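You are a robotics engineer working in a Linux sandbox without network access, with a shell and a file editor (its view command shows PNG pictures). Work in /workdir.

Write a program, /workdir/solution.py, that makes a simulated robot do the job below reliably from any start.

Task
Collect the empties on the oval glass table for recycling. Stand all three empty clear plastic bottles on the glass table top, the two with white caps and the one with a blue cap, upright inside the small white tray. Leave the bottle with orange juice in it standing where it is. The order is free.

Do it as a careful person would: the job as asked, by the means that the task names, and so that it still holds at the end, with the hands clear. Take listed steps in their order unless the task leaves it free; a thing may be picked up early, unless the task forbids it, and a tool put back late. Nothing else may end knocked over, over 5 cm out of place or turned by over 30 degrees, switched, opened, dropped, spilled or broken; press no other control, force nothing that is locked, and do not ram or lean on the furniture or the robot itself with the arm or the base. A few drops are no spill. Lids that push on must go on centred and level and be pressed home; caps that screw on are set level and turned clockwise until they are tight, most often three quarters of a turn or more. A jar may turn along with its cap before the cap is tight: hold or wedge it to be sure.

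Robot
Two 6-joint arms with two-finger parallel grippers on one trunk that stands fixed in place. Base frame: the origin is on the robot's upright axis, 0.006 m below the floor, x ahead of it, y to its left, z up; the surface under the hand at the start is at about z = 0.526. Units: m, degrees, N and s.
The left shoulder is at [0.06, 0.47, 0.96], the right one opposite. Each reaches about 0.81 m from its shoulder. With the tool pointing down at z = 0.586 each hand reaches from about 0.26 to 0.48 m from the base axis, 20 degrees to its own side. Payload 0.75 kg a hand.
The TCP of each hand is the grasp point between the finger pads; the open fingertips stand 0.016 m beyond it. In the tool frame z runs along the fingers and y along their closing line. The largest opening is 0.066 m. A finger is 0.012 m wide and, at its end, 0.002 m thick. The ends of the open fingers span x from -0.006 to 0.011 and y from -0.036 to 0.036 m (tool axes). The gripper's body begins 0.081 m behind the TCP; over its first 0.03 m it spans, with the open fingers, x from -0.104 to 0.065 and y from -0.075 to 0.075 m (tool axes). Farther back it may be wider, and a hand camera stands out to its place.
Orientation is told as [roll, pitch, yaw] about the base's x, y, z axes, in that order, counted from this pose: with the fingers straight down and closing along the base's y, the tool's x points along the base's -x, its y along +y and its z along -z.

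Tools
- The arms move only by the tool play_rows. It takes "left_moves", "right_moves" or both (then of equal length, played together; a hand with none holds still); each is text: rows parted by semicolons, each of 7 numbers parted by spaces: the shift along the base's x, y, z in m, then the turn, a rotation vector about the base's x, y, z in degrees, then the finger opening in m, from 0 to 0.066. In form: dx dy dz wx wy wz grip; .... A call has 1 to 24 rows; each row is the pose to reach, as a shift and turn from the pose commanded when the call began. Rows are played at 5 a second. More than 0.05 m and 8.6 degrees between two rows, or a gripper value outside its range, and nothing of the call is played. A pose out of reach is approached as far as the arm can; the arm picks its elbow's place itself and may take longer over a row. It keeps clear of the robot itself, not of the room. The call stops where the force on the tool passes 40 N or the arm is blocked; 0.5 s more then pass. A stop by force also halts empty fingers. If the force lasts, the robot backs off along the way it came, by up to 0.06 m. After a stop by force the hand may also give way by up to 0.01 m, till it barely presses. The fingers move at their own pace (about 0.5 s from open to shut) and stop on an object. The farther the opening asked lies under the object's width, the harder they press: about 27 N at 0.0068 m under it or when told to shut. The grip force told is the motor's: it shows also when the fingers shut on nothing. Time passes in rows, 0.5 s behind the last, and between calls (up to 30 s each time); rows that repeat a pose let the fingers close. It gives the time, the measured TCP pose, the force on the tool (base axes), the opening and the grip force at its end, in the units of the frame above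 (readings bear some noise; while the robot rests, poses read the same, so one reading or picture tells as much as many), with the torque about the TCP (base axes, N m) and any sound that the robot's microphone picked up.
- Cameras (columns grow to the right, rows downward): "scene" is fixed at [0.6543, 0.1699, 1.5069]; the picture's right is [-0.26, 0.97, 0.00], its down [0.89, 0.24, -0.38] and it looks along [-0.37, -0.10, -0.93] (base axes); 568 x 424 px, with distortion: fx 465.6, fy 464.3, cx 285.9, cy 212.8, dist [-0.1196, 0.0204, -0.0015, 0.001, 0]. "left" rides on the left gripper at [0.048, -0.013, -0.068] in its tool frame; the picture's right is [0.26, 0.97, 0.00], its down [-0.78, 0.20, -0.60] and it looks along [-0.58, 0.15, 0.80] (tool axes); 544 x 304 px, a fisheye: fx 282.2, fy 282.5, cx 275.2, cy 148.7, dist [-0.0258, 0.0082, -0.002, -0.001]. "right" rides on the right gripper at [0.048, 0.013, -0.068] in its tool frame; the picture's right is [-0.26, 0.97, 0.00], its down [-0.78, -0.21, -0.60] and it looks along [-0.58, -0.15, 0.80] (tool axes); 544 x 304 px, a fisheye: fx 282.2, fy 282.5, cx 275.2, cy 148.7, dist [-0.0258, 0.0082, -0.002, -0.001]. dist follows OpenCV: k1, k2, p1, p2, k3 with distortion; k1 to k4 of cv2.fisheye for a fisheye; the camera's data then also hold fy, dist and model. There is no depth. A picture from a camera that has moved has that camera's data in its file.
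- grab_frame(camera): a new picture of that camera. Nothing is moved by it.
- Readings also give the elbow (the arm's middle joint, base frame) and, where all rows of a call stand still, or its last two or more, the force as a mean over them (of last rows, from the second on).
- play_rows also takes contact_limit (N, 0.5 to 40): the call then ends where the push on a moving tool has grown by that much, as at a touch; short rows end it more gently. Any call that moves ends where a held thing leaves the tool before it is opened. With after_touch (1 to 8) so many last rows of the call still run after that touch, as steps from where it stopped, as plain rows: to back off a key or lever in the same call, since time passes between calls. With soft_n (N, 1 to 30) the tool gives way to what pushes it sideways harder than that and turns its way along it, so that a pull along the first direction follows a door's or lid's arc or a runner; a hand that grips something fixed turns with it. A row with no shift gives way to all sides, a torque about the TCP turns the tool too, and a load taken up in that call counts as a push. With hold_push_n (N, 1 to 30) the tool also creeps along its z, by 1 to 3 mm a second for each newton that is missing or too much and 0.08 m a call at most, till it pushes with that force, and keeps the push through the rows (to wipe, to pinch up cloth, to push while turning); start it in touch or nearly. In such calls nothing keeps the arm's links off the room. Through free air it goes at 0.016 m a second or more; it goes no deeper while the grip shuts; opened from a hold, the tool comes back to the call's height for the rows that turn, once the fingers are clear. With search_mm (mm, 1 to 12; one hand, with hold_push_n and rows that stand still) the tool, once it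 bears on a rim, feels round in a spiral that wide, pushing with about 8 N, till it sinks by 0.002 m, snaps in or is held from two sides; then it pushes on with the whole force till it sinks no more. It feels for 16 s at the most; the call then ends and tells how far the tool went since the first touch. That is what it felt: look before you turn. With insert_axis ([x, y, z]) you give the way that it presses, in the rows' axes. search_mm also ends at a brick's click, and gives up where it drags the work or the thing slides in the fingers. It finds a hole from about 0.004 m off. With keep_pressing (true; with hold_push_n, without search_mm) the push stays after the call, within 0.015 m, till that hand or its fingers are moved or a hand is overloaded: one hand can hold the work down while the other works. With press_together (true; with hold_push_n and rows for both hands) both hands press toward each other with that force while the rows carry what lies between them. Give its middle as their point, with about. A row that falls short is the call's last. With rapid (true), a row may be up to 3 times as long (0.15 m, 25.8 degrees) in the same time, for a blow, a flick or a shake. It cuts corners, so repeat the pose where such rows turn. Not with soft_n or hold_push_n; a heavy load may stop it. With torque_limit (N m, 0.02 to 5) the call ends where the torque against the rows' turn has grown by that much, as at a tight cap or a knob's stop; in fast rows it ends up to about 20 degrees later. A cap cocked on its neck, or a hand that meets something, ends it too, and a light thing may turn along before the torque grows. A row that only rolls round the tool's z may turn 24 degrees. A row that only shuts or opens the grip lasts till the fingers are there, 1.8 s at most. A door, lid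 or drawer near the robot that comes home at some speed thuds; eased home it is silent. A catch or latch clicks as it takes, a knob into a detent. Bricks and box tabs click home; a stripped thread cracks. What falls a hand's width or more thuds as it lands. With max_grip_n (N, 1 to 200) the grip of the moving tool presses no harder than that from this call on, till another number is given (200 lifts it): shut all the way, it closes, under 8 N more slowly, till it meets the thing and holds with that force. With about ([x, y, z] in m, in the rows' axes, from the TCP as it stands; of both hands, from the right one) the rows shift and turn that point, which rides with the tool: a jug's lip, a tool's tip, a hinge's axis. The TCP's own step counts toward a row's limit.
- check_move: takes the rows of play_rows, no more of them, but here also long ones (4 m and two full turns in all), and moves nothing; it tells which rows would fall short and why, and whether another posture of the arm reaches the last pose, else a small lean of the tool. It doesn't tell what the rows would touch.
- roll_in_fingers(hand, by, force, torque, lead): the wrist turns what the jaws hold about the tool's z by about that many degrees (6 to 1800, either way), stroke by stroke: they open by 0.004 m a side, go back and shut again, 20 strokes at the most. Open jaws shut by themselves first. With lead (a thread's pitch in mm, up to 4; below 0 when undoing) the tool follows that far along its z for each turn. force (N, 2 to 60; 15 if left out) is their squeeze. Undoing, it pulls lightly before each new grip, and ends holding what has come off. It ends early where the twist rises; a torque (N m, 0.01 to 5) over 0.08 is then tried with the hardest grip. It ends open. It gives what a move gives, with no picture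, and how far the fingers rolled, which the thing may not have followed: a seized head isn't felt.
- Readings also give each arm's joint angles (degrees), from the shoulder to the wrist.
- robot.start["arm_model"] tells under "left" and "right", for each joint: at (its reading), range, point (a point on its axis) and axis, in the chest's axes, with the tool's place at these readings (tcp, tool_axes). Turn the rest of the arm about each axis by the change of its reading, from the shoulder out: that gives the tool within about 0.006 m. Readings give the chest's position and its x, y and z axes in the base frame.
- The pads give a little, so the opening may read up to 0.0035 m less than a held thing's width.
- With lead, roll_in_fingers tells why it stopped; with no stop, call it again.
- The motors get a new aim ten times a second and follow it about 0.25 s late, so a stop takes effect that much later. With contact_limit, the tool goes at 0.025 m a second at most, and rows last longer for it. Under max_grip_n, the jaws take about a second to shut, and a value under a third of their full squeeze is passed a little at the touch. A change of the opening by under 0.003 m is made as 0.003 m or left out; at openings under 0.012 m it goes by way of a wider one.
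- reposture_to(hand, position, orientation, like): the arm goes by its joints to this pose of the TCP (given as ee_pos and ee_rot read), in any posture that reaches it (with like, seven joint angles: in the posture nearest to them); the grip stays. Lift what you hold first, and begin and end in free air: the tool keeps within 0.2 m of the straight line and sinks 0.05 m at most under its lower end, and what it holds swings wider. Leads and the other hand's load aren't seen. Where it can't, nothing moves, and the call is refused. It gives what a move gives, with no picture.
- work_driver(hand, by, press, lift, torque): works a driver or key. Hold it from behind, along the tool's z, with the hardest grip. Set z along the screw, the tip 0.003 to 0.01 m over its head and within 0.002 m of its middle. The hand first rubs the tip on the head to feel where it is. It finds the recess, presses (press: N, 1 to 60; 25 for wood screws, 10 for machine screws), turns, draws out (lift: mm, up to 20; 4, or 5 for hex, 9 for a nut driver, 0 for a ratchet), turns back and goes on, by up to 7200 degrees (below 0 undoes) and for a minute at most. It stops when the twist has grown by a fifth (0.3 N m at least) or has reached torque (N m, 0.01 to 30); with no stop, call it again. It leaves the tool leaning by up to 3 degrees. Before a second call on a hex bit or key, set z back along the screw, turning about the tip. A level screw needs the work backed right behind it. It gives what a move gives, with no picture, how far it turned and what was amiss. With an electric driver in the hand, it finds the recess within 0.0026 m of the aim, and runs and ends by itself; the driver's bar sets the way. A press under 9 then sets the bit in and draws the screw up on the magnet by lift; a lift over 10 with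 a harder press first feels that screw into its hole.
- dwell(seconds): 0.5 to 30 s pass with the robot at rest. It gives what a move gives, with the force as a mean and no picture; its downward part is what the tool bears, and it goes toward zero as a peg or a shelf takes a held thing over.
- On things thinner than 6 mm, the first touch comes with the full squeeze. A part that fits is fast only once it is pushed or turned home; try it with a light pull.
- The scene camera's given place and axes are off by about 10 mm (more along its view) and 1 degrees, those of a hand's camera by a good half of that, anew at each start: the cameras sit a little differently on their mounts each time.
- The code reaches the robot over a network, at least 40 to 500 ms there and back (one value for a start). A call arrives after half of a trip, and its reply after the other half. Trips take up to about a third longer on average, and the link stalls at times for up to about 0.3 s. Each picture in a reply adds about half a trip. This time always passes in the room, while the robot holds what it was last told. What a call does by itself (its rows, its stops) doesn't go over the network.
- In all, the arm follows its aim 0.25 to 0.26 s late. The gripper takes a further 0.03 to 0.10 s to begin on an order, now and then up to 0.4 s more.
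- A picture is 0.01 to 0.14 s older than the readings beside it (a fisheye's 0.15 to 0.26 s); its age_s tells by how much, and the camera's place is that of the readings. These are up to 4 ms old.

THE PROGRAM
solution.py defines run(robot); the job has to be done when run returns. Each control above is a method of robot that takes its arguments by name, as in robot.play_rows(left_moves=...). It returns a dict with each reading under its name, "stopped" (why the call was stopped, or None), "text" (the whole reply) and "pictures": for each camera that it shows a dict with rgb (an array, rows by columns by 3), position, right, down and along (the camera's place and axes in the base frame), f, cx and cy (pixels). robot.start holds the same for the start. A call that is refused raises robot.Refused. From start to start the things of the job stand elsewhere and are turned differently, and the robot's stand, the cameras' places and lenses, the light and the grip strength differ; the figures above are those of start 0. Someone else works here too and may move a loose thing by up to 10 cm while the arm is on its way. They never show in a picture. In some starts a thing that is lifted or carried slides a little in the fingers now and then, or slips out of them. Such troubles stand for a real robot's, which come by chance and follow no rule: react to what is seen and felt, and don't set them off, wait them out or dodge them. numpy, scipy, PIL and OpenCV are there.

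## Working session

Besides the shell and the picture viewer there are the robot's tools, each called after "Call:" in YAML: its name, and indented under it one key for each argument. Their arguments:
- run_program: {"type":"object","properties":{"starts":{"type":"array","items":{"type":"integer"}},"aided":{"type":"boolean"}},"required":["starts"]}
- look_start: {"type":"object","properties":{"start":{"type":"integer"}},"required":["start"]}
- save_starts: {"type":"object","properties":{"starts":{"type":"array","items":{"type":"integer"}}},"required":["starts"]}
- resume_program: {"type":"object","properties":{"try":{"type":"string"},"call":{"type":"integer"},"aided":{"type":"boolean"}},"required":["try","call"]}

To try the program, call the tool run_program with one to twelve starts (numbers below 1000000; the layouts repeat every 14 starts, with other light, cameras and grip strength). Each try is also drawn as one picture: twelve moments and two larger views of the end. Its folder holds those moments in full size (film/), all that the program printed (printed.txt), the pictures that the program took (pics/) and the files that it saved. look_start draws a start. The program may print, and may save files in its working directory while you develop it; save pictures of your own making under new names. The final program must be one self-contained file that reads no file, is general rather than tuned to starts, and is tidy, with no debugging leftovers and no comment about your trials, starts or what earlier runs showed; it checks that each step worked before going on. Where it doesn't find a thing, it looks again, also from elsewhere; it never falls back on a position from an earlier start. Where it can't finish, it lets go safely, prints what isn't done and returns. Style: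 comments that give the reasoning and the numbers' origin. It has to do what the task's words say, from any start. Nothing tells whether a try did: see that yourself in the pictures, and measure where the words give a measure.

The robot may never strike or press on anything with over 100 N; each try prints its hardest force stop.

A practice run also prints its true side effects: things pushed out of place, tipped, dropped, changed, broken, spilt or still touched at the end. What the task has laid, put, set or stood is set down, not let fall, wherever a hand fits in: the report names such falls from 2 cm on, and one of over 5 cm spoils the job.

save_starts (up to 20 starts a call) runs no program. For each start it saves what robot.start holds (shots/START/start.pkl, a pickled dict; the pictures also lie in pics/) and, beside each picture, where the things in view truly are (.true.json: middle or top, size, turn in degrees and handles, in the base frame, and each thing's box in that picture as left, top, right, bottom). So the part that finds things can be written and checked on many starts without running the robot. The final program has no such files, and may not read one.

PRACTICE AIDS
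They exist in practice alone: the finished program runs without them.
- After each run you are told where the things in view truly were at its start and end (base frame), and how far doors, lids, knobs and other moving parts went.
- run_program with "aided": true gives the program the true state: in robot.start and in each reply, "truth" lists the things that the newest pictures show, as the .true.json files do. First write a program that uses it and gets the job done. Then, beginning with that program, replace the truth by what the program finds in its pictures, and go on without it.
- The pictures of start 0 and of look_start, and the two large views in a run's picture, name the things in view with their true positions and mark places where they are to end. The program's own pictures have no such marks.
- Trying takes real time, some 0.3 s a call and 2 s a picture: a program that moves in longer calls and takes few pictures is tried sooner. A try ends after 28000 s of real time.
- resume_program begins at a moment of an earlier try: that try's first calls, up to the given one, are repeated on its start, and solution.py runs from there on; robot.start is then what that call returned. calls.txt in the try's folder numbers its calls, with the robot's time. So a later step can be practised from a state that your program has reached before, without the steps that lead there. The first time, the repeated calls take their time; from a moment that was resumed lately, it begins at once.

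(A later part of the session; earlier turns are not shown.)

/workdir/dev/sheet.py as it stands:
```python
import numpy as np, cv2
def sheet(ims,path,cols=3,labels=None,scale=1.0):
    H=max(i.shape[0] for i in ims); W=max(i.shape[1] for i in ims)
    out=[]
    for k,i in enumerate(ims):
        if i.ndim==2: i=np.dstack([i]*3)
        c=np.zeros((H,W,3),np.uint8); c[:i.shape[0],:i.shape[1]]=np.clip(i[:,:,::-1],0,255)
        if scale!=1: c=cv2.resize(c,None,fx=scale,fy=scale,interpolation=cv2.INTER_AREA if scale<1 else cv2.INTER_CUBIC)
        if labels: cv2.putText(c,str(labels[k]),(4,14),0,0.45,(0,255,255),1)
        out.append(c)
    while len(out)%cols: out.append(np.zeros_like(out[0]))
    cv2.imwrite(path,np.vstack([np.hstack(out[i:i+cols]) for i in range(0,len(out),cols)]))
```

Call:
run_program:
  starts: [368432,279057,952752,907897,814560,469321,258426,811063,843376,177999,239320,678949]

```text
start 368432: the program ran to its end; ended at 177 s after 115 calls; force stops 0; side effects: none; picture: runs/023_start368432/film.png
truly, at the start (base frame, m): empty water bottle middle [0.289, -0.254, 0.624], turned 50.0 degrees; white tray middle [0.518, -0.104, 0.557], turned -4.0 degrees; empty water bottle middle [0.315, -0.039, 0.624], turned 86.0 degrees; empty water bottle middle [0.374, 0.057, 0.624], turned -177.0 degrees; bottle cap middle [0.284, 0.075, 0.727], turned 156.0 degrees; bottle cap middle [0.315, -0.039, 0.727], turned 86.0 degrees; bottle cap middle [0.374, 0.057, 0.727], turned -177.0 degrees; bottle cap middle [0.289, -0.254, 0.727], turned 50.0 degrees; juice bottle middle [0.284, 0.075, 0.624], turned 156.0 degrees; used glass middle [0.553, -0.345, 0.567], turned -174.0 degrees
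truly, at the end (base frame, m): empty water bottle middle [0.462, -0.146, 0.629], turned 45.0 degrees; white tray middle [0.518, -0.104, 0.557], turned -4.0 degrees; empty water bottle middle [0.469, -0.058, 0.629], turned 72.0 degrees; empty water bottle middle [0.566, -0.151, 0.629], turned 156.0 degrees
All three empties stand in the tray.

start 279057: the program ran to its end; ended at 194 s after 122 calls; force stops 0; side effects: none; picture: runs/023_start279057/film.png
truly, at the start (base frame, m): empty water bottle middle [0.555, -0.516, 0.62], turned 90.0 degrees; white tray middle [0.597, -0.168, 0.553], turned 58.0 degrees; empty water bottle middle [0.348, -0.407, 0.62], turned -24.0 degrees; empty water bottle middle [0.355, -0.088, 0.62], turned -65.0 degrees; bottle cap middle [0.348, -0.407, 0.723], turned -24.0 degrees; bottle cap middle [0.355, -0.088, 0.723], turned -65.0 degrees; bottle cap middle [0.314, -0.2, 0.723], turned -163.0 degrees; bottle cap middle [0.555, -0.516, 0.723], turned 90.0 degrees; juice bottle middle [0.314, -0.2, 0.62], turned -163.0 degrees
truly, at the end (base frame, m): empty water bottle middle [0.601, -0.238, 0.625], turned 119.0 degrees; white tray middle [0.597, -0.168, 0.553], turned 58.0 degrees; empty water bottle middle [0.536, -0.186, 0.625], turned -6.0 degrees; empty water bottle middle [0.589, -0.102, 0.625], turned -38.0 degrees
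All three empties stand in the tray.

start 952752: the program ran to its end; ended at 170 s after 116 calls; force stops 0; side effects: none; picture: runs/023_start952752/film.png
truly, at the start (base frame, m): empty water bottle middle [0.467, 0.565, 0.63], turned 70.0 degrees; white tray middle [0.384, 0.358, 0.563], turned 38.0 degrees; empty water bottle middle [0.589, 0.482, 0.63], turned 117.0 degrees; empty water bottle middle [0.479, 0.201, 0.63], turned -25.0 degrees; bottle cap middle [0.479, 0.201, 0.733], turned -25.0 degrees; pack of surface wipes middle [0.05, 0.847, 0.55], turned 57.0 degrees; crumpled tissue middle [0.199, 0.892, 0.535]; bottle cap middle [0.467, 0.565, 0.733], turned 70.0 degrees
truly, at the end (base frame, m): empty water bottle middle [0.369, 0.294, 0.635], turned 25.0 degrees; white tray middle [0.384, 0.358, 0.563], turned 38.0 degrees; empty water bottle middle [0.385, 0.42, 0.635], turned 107.0 degrees; empty water bottle middle [0.449, 0.353, 0.635], turned -9.0 degrees; bottle cap middle [0.385, 0.42, 0.738], turned 107.0 degrees
All three empties stand in the tray.

start 907897: the program ran to its end; ended at 237 s after 134 calls; force stops 0; side effects: none; picture: runs/023_start907897/film.png
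truly, at the start (base frame, m): empty water bottle middle [0.549, -0.641, 0.622], turned -43.0 degrees; white tray middle [0.605, -0.274, 0.556], turned 43.0 degrees; empty water bottle middle [0.375, -0.46, 0.622], turned 14.0 degrees; empty water bottle middle [0.38, -0.152, 0.622], turned -86.0 degrees; bottle cap middle [0.38, -0.152, 0.725], turned -86.0 degrees; bottle cap middle [0.339, -0.29, 0.725], turned -168.0 degrees; juice bottle middle [0.339, -0.29, 0.622], turned -168.0 degrees; bottle cap middle [0.375, -0.46, 0.725], turned 14.0 degrees
truly, at the end (base frame, m): empty water bottle middle [0.602, -0.341, 0.627], turned -11.0 degrees; white tray middle [0.605, -0.274, 0.556], turned 43.0 degrees; empty water bottle middle [0.54, -0.276, 0.627], turned 34.0 degrees; empty water bottle middle [0.606, -0.209, 0.627], turned -106.0 degrees; bottle cap middle [0.54, -0.276, 0.73], turned 34.0 degrees; bottle cap middle [0.602, -0.341, 0.73], turned -11.0 degrees; bottle cap middle [0.606, -0.209, 0.73], turned -106.0 degrees; bottle cap middle [0.339, -0.29, 0.725], turned -168.0 degrees; used glass middle [0.727, -0.388, 0.566], turned -138.0 degrees; juice bottle middle [0.339, -0.29, 0.622], turned -168.0 degrees
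All three empties stand in the tray.

start 814560: the program ran to its end; ended at 196 s after 117 calls; force stops 0; side effects: none; picture: runs/023_start814560/film.png
truly, at the start (base frame, m): empty water bottle middle [0.302, -0.133, 0.636], turned 86.0 degrees; white tray middle [0.495, -0.18, 0.57], turned 3.0 degrees; empty water bottle middle [0.285, 0.005, 0.636], turned -106.0 degrees; empty water bottle middle [0.431, 0.074, 0.636], turned -90.0 degrees; bottle cap middle [0.431, 0.074, 0.739], turned -90.0 degrees; bottle cap middle [0.313, 0.096, 0.739], turned 146.0 degrees; bottle cap middle [0.285, 0.005, 0.739], turned -106.0 degrees; bottle cap middle [0.302, -0.133, 0.739], turned 86.0 degrees; juice bottle middle [0.313, 0.096, 0.636], turned 146.0 degrees; used glass middle [0.499, -0.427, 0.58], turned 176.0 degrees
truly, at the end (base frame, m): empty water bottle middle [0.542, -0.222, 0.641], turned 59.0 degrees; white tray middle [0.495, -0.18, 0.57], turned 3.0 degrees; empty water bottle middle [0.442, -0.138, 0.641], turned -129.0 degrees; empty water bottle middle [0.54, -0.135, 0.641], turned -110.0 degrees
All three empties stand in the tray.

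start 469321: the program ran to its end; ended at 222 s after 128 calls; force stops 0; side effects: none; picture: runs/023_start469321/film.png
truly, at the start (base frame, m): empty water bottle middle [0.357, -0.179, 0.619], turned -48.0 degrees; white tray middle [0.537, -0.052, 0.552], turned 0.0 degrees; empty water bottle middle [0.309, 0.005, 0.619], turned 18.0 degrees; empty water bottle middle [0.408, 0.22, 0.619], turned -71.0 degrees; bottle cap middle [0.408, 0.22, 0.722], turned -71.0 degrees; bottle cap middle [0.357, -0.179, 0.722], turned -48.0 degrees; bottle cap middle [0.298, 0.16, 0.722], turned 156.0 degrees; bottle cap middle [0.309, 0.005, 0.722], turned 18.0 degrees; juice bottle middle [0.298, 0.16, 0.619], turned 156.0 degrees; used glass middle [0.566, -0.247, 0.562], turned -174.0 degrees
truly, at the end (base frame, m): empty water bottle middle [0.482, -0.101, 0.624], turned -52.0 degrees; white tray middle [0.537, -0.052, 0.552], turned 0.0 degrees; empty water bottle middle [0.592, -0.093, 0.624], turned -8.0 degrees; empty water bottle middle [0.492, -0.006, 0.624], turned -39.0 degrees
All three empties stand in the tray.

start 258426: the program ran to its end; ended at 169 s after 119 calls; force stops 0; side effects: none; picture: runs/023_start258426/film.png
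truly, at the start (base frame, m): empty water bottle middle [0.416, -0.137, 0.632], turned -160.0 degrees; white tray middle [0.531, 0.211, 0.566], turned 143.0 degrees; empty water bottle middle [0.359, 0.026, 0.632], turned 161.0 degrees; empty water bottle middle [0.397, 0.325, 0.632], turned -69.0 degrees; bottle cap middle [0.397, 0.325, 0.735], turned -69.0 degrees; bottle cap middle [0.359, 0.026, 0.735], turned 161.0 degrees; bottle cap middle [0.416, -0.137, 0.735], turned -160.0 degrees; bottle cap middle [0.235, 0.186, 0.735], turned -166.0 degrees; juice bottle middle [0.235, 0.186, 0.632], turned -166.0 degrees
truly, at the end (base frame, m): empty water bottle middle [0.599, 0.216, 0.637], turned -171.0 degrees; white tray middle [0.531, 0.211, 0.566], turned 143.0 degrees; empty water bottle middle [0.543, 0.142, 0.637], turned -177.0 degrees; empty water bottle middle [0.506, 0.276, 0.637], turned -69.0 degrees
All three empties stand in the tray.

start 811063: the program ran to its end; ended at 210 s after 114 calls; force stops 0; side effects: none; picture: runs/023_start811063/film.png
truly, at the start (base frame, m): empty water bottle middle [0.498, -0.591, 0.632], turned 34.0 degrees; white tray middle [0.637, -0.385, 0.566], turned -43.0 degrees; empty water bottle middle [0.424, -0.505, 0.632], turned 150.0 degrees; empty water bottle middle [0.456, -0.204, 0.632], turned 165.0 degrees; bottle cap middle [0.456, -0.204, 0.735], turned 165.0 degrees; bottle cap middle [0.349, -0.343, 0.735], turned -166.0 degrees; bottle cap middle [0.498, -0.591, 0.735], turned 34.0 degrees; juice bottle middle [0.349, -0.343, 0.632], turned -166.0 degrees; bottle cap middle [0.424, -0.505, 0.735], turned 150.0 degrees
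truly, at the end (base frame, m): empty water bottle middle [0.644, -0.452, 0.637], turned 50.0 degrees; white tray middle [0.637, -0.385, 0.566], turned -43.0 degrees; empty water bottle middle [0.568, -0.384, 0.637], turned 165.0 degrees; empty water bottle middle [0.628, -0.319, 0.637], turned 145.0 degrees
All three empties stand in the tray.

start 843376: the program ran to its end; ended at 193 s after 116 calls; force stops 0; side effects: none; picture: runs/023_start843376/film.png
truly, at the start (base frame, m): empty water bottle middle [0.287, 0.438, 0.626], turned -104.0 degrees; white tray middle [0.273, 0.091, 0.56], turned 98.0 degrees; empty water bottle middle [0.4, 0.268, 0.626], turned 166.0 degrees; empty water bottle middle [0.443, -0.094, 0.626], turned 125.0 degrees; bottle cap middle [0.287, 0.438, 0.729], turned -104.0 degrees; bottle cap middle [0.4, 0.268, 0.729], turned 166.0 degrees; bottle cap middle [0.447, 0.006, 0.729], turned -24.0 degrees; bottle cap middle [0.443, -0.094, 0.729], turned 125.0 degrees; juice bottle middle [0.447, 0.006, 0.626], turned -24.0 degrees; used glass middle [0.181, 0.393, 0.57], turned 6.0 degrees; crumpled tissue middle [0.469, 0.686, 0.531]
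truly, at the end (base frame, m): empty water bottle middle [0.308, 0.149, 0.631], turned -147.0 degrees; white tray middle [0.273, 0.091, 0.56], turned 98.0 degrees; empty water bottle middle [0.325, 0.043, 0.631], turned 139.0 degrees; empty water bottle middle [0.24, 0.031, 0.631], turned -134.0 degrees
All three empties stand in the tray.

start 177999: the program ran to its end; ended at 192 s after 131 calls; force stops 0; side effects: none; picture: runs/023_start177999/film.png
truly, at the start (base frame, m): empty water bottle middle [0.432, -0.071, 0.631], turned -35.0 degrees; white tray middle [0.505, 0.151, 0.565], turned -90.0 degrees; empty water bottle middle [0.241, 0.011, 0.631], turned -83.0 degrees; empty water bottle middle [0.306, 0.286, 0.631], turned -33.0 degrees; bottle cap middle [0.306, 0.286, 0.734], turned -33.0 degrees; bottle cap middle [0.241, 0.011, 0.734], turned -83.0 degrees; bottle cap middle [0.213, 0.197, 0.734], turned -170.0 degrees; bottle cap middle [0.432, -0.071, 0.734], turned -35.0 degrees; juice bottle middle [0.213, 0.197, 0.631], turned -170.0 degrees
truly, at the end (base frame, m): empty water bottle middle [0.549, 0.1, 0.636], turned -18.0 degrees; white tray middle [0.505, 0.151, 0.565], turned -90.0 degrees; empty water bottle middle [0.46, 0.103, 0.636], turned -147.0 degrees; empty water bottle middle [0.459, 0.202, 0.636], turned -30.0 degrees
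Looking again: a pose is out of reach
All three empties stand in the tray.

start 239320: the program ran to its end; ended at 197 s after 124 calls; force stops 0; side effects: none; picture: runs/023_start239320/film.png
truly, at the start (base frame, m): empty water bottle middle [0.504, 0.153, 0.621], turned -147.0 degrees; white tray middle [0.342, 0.106, 0.555], turned -49.0 degrees; empty water bottle middle [0.503, -0.144, 0.621], turned -128.0 degrees; empty water bottle middle [0.254, -0.072, 0.621], turned 67.0 degrees; bottle cap middle [0.503, -0.144, 0.724], turned -128.0 degrees; bottle cap middle [0.504, 0.153, 0.724], turned -147.0 degrees; bottle cap middle [0.329, -0.145, 0.724], turned -79.0 degrees; bottle cap middle [0.254, -0.072, 0.724], turned 67.0 degrees; juice bottle middle [0.329, -0.145, 0.621], turned -79.0 degrees; used glass middle [0.569, 0.365, 0.565], turned -49.0 degrees
truly, at the end (base frame, m): empty water bottle middle [0.409, 0.097, 0.626], turned -159.0 degrees; white tray middle [0.342, 0.106, 0.555], turned -49.0 degrees; empty water bottle middle [0.341, 0.042, 0.626], turned -104.0 degrees; empty water bottle middle [0.277, 0.114, 0.626], turned 48.0 degrees
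All three empties stand in the tray.

start 678949: the program ran to its end; ended at 217 s after 127 calls; force stops 0; side effects: none; picture: runs/023_start678949/film.png
truly, at the start (base frame, m): empty water bottle middle [0.352, 0.153, 0.628], turned 178.0 degrees; white tray middle [0.307, -0.046, 0.562], turned -2.0 degrees; empty water bottle middle [0.473, -0.075, 0.628], turned 166.0 degrees; empty water bottle middle [0.348, -0.218, 0.628], turned 88.0 degrees; bottle cap middle [0.481, -0.227, 0.731], turned -32.0 degrees; bottle cap middle [0.352, 0.153, 0.731], turned 178.0 degrees; bottle cap middle [0.348, -0.218, 0.731], turned 88.0 degrees; bottle cap middle [0.473, -0.075, 0.731], turned 166.0 degrees; juice bottle middle [0.481, -0.227, 0.628], turned -32.0 degrees; used glass middle [0.274, 0.291, 0.572], turned -2.0 degrees
truly, at the end (base frame, m): empty water bottle middle [0.363, -0.01, 0.633], turned 168.0 degrees; white tray middle [0.307, -0.046, 0.562], turned -2.0 degrees; empty water bottle middle [0.355, -0.095, 0.633], turned 175.0 degrees; empty water bottle middle [0.256, -0.003, 0.633], turned 84.0 degrees
All three empties stand in the tray.
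```

```bash
cd /workdir; cmp solution.py runs/023_start177999/solution.py && echo same; ls runs/023_start177999/film | tail -4; python3 - <<'EOF'
import sys,glob; sys.path.insert(0,'dev')
from sheet import *
from PIL import Image; import numpy as np
D=sorted(glob.glob('runs/02[23]_start*')); ims=[]
for d in D:
    f=sorted(glob.glob(d+'/pics/*_scene.png'))[-1]; ims.append(np.array(Image.open(f).convert('RGB')))
sheet(ims,'/workdir/my/ends.png',6,[d[14:] for d in D],0.5)
EOF
awk '{printf "%s:%s ", $1, substr($4,1,1)}' runs/023_start177999/calls.txt
```

```text
same
08_136s.png
09_155s.png
10_176s.png
11_192s.png
1:p 2:p 3:p 4:g 5:p 6:g 7:p 8:g 9:p 10:g 11:c 12:p 13:g 14:p 15:g 16:p 17:p 18:g 19:g 20:p 21:g 22:g 23:p 24:p 25:p 26:p 27:p 28:p 29:p 30:p 31:p 32:p 33:p 34:p 35:p 36:p 37:g 38:p 39:p 40:g 41:p 42:g 43:p 44:g 45:p 46:g 47:c 48:p 49:g 50:p 51:p 52:p 53:g 54:p 55:p 56:p 57:g 58:g 59:p 60:g 61:g 62:p 63:p 64:p 65:p 66:p 67:p 68:p 69:p 70:p 71:p 72:p 73:p 74:p 75:p 76:p 77:p 78:g 79:p 80:p 81:p 82:g 83:p 84:g 85:p 86:g 87:p 88:g 89:c 90:p 91:p 92:g 93:p 94:g 95:p 96:g 97:p 98:g 99:c 100:p 101:g 102:p 103:p 104:p 105:g 106:p 107:p 108:g 109:g 110:p 111:g 112:g 113:p 114:p 115:p 116:p 117:p 118:p 119:p 120:p 121:p 122:p 123:p 124:p 125:p 126:p 127:g 128:p 129:p 130:p 131:g 
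```

View /workdir/my/ends.png

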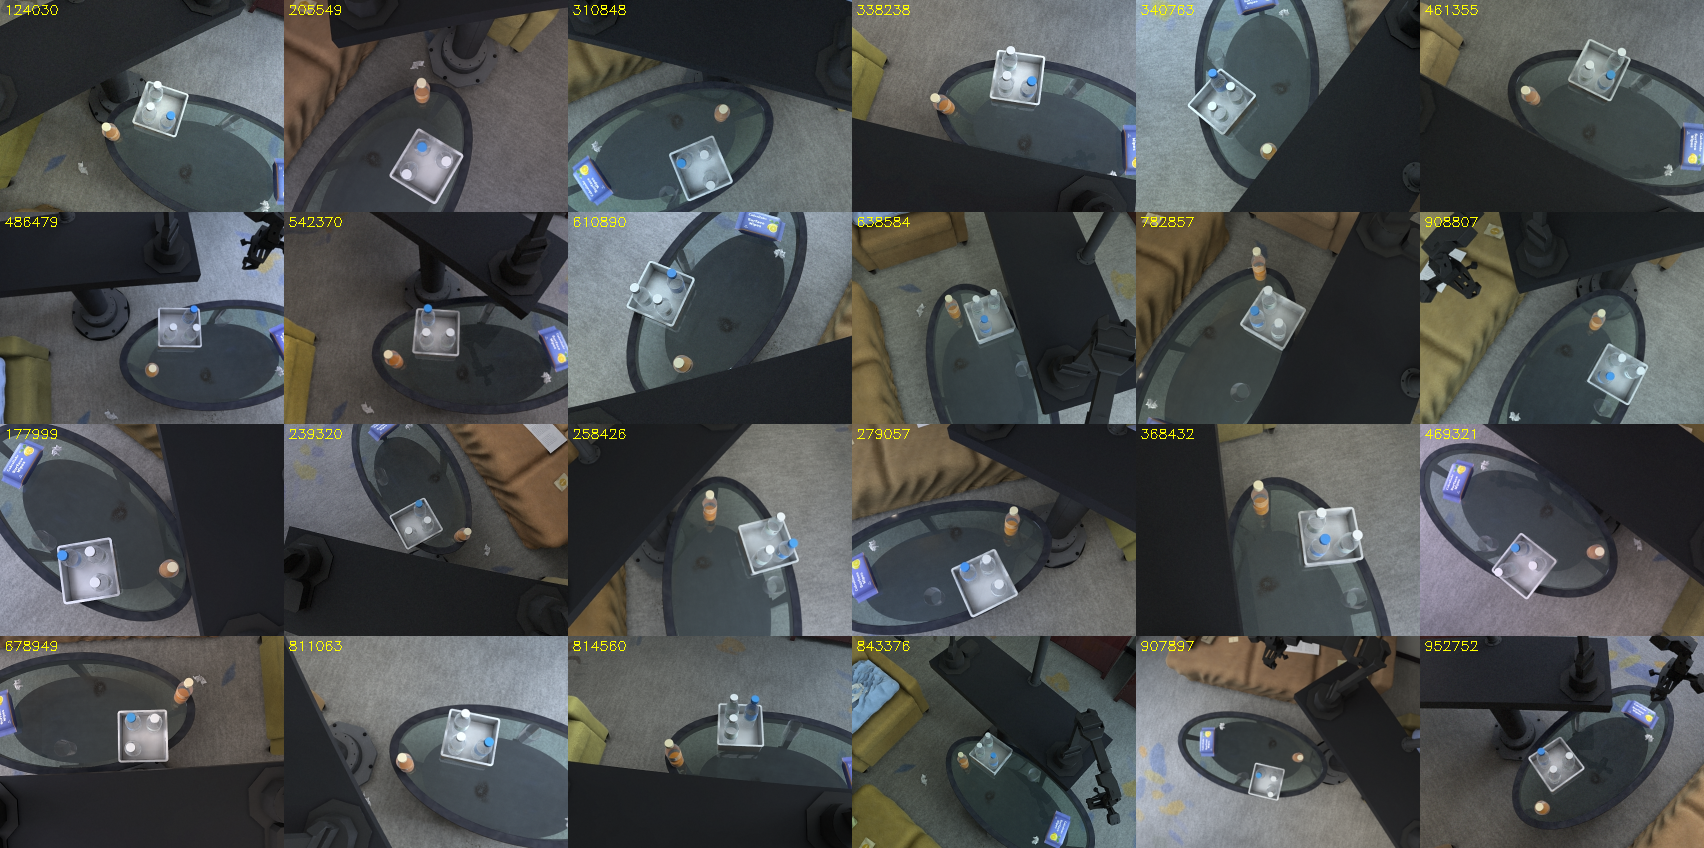

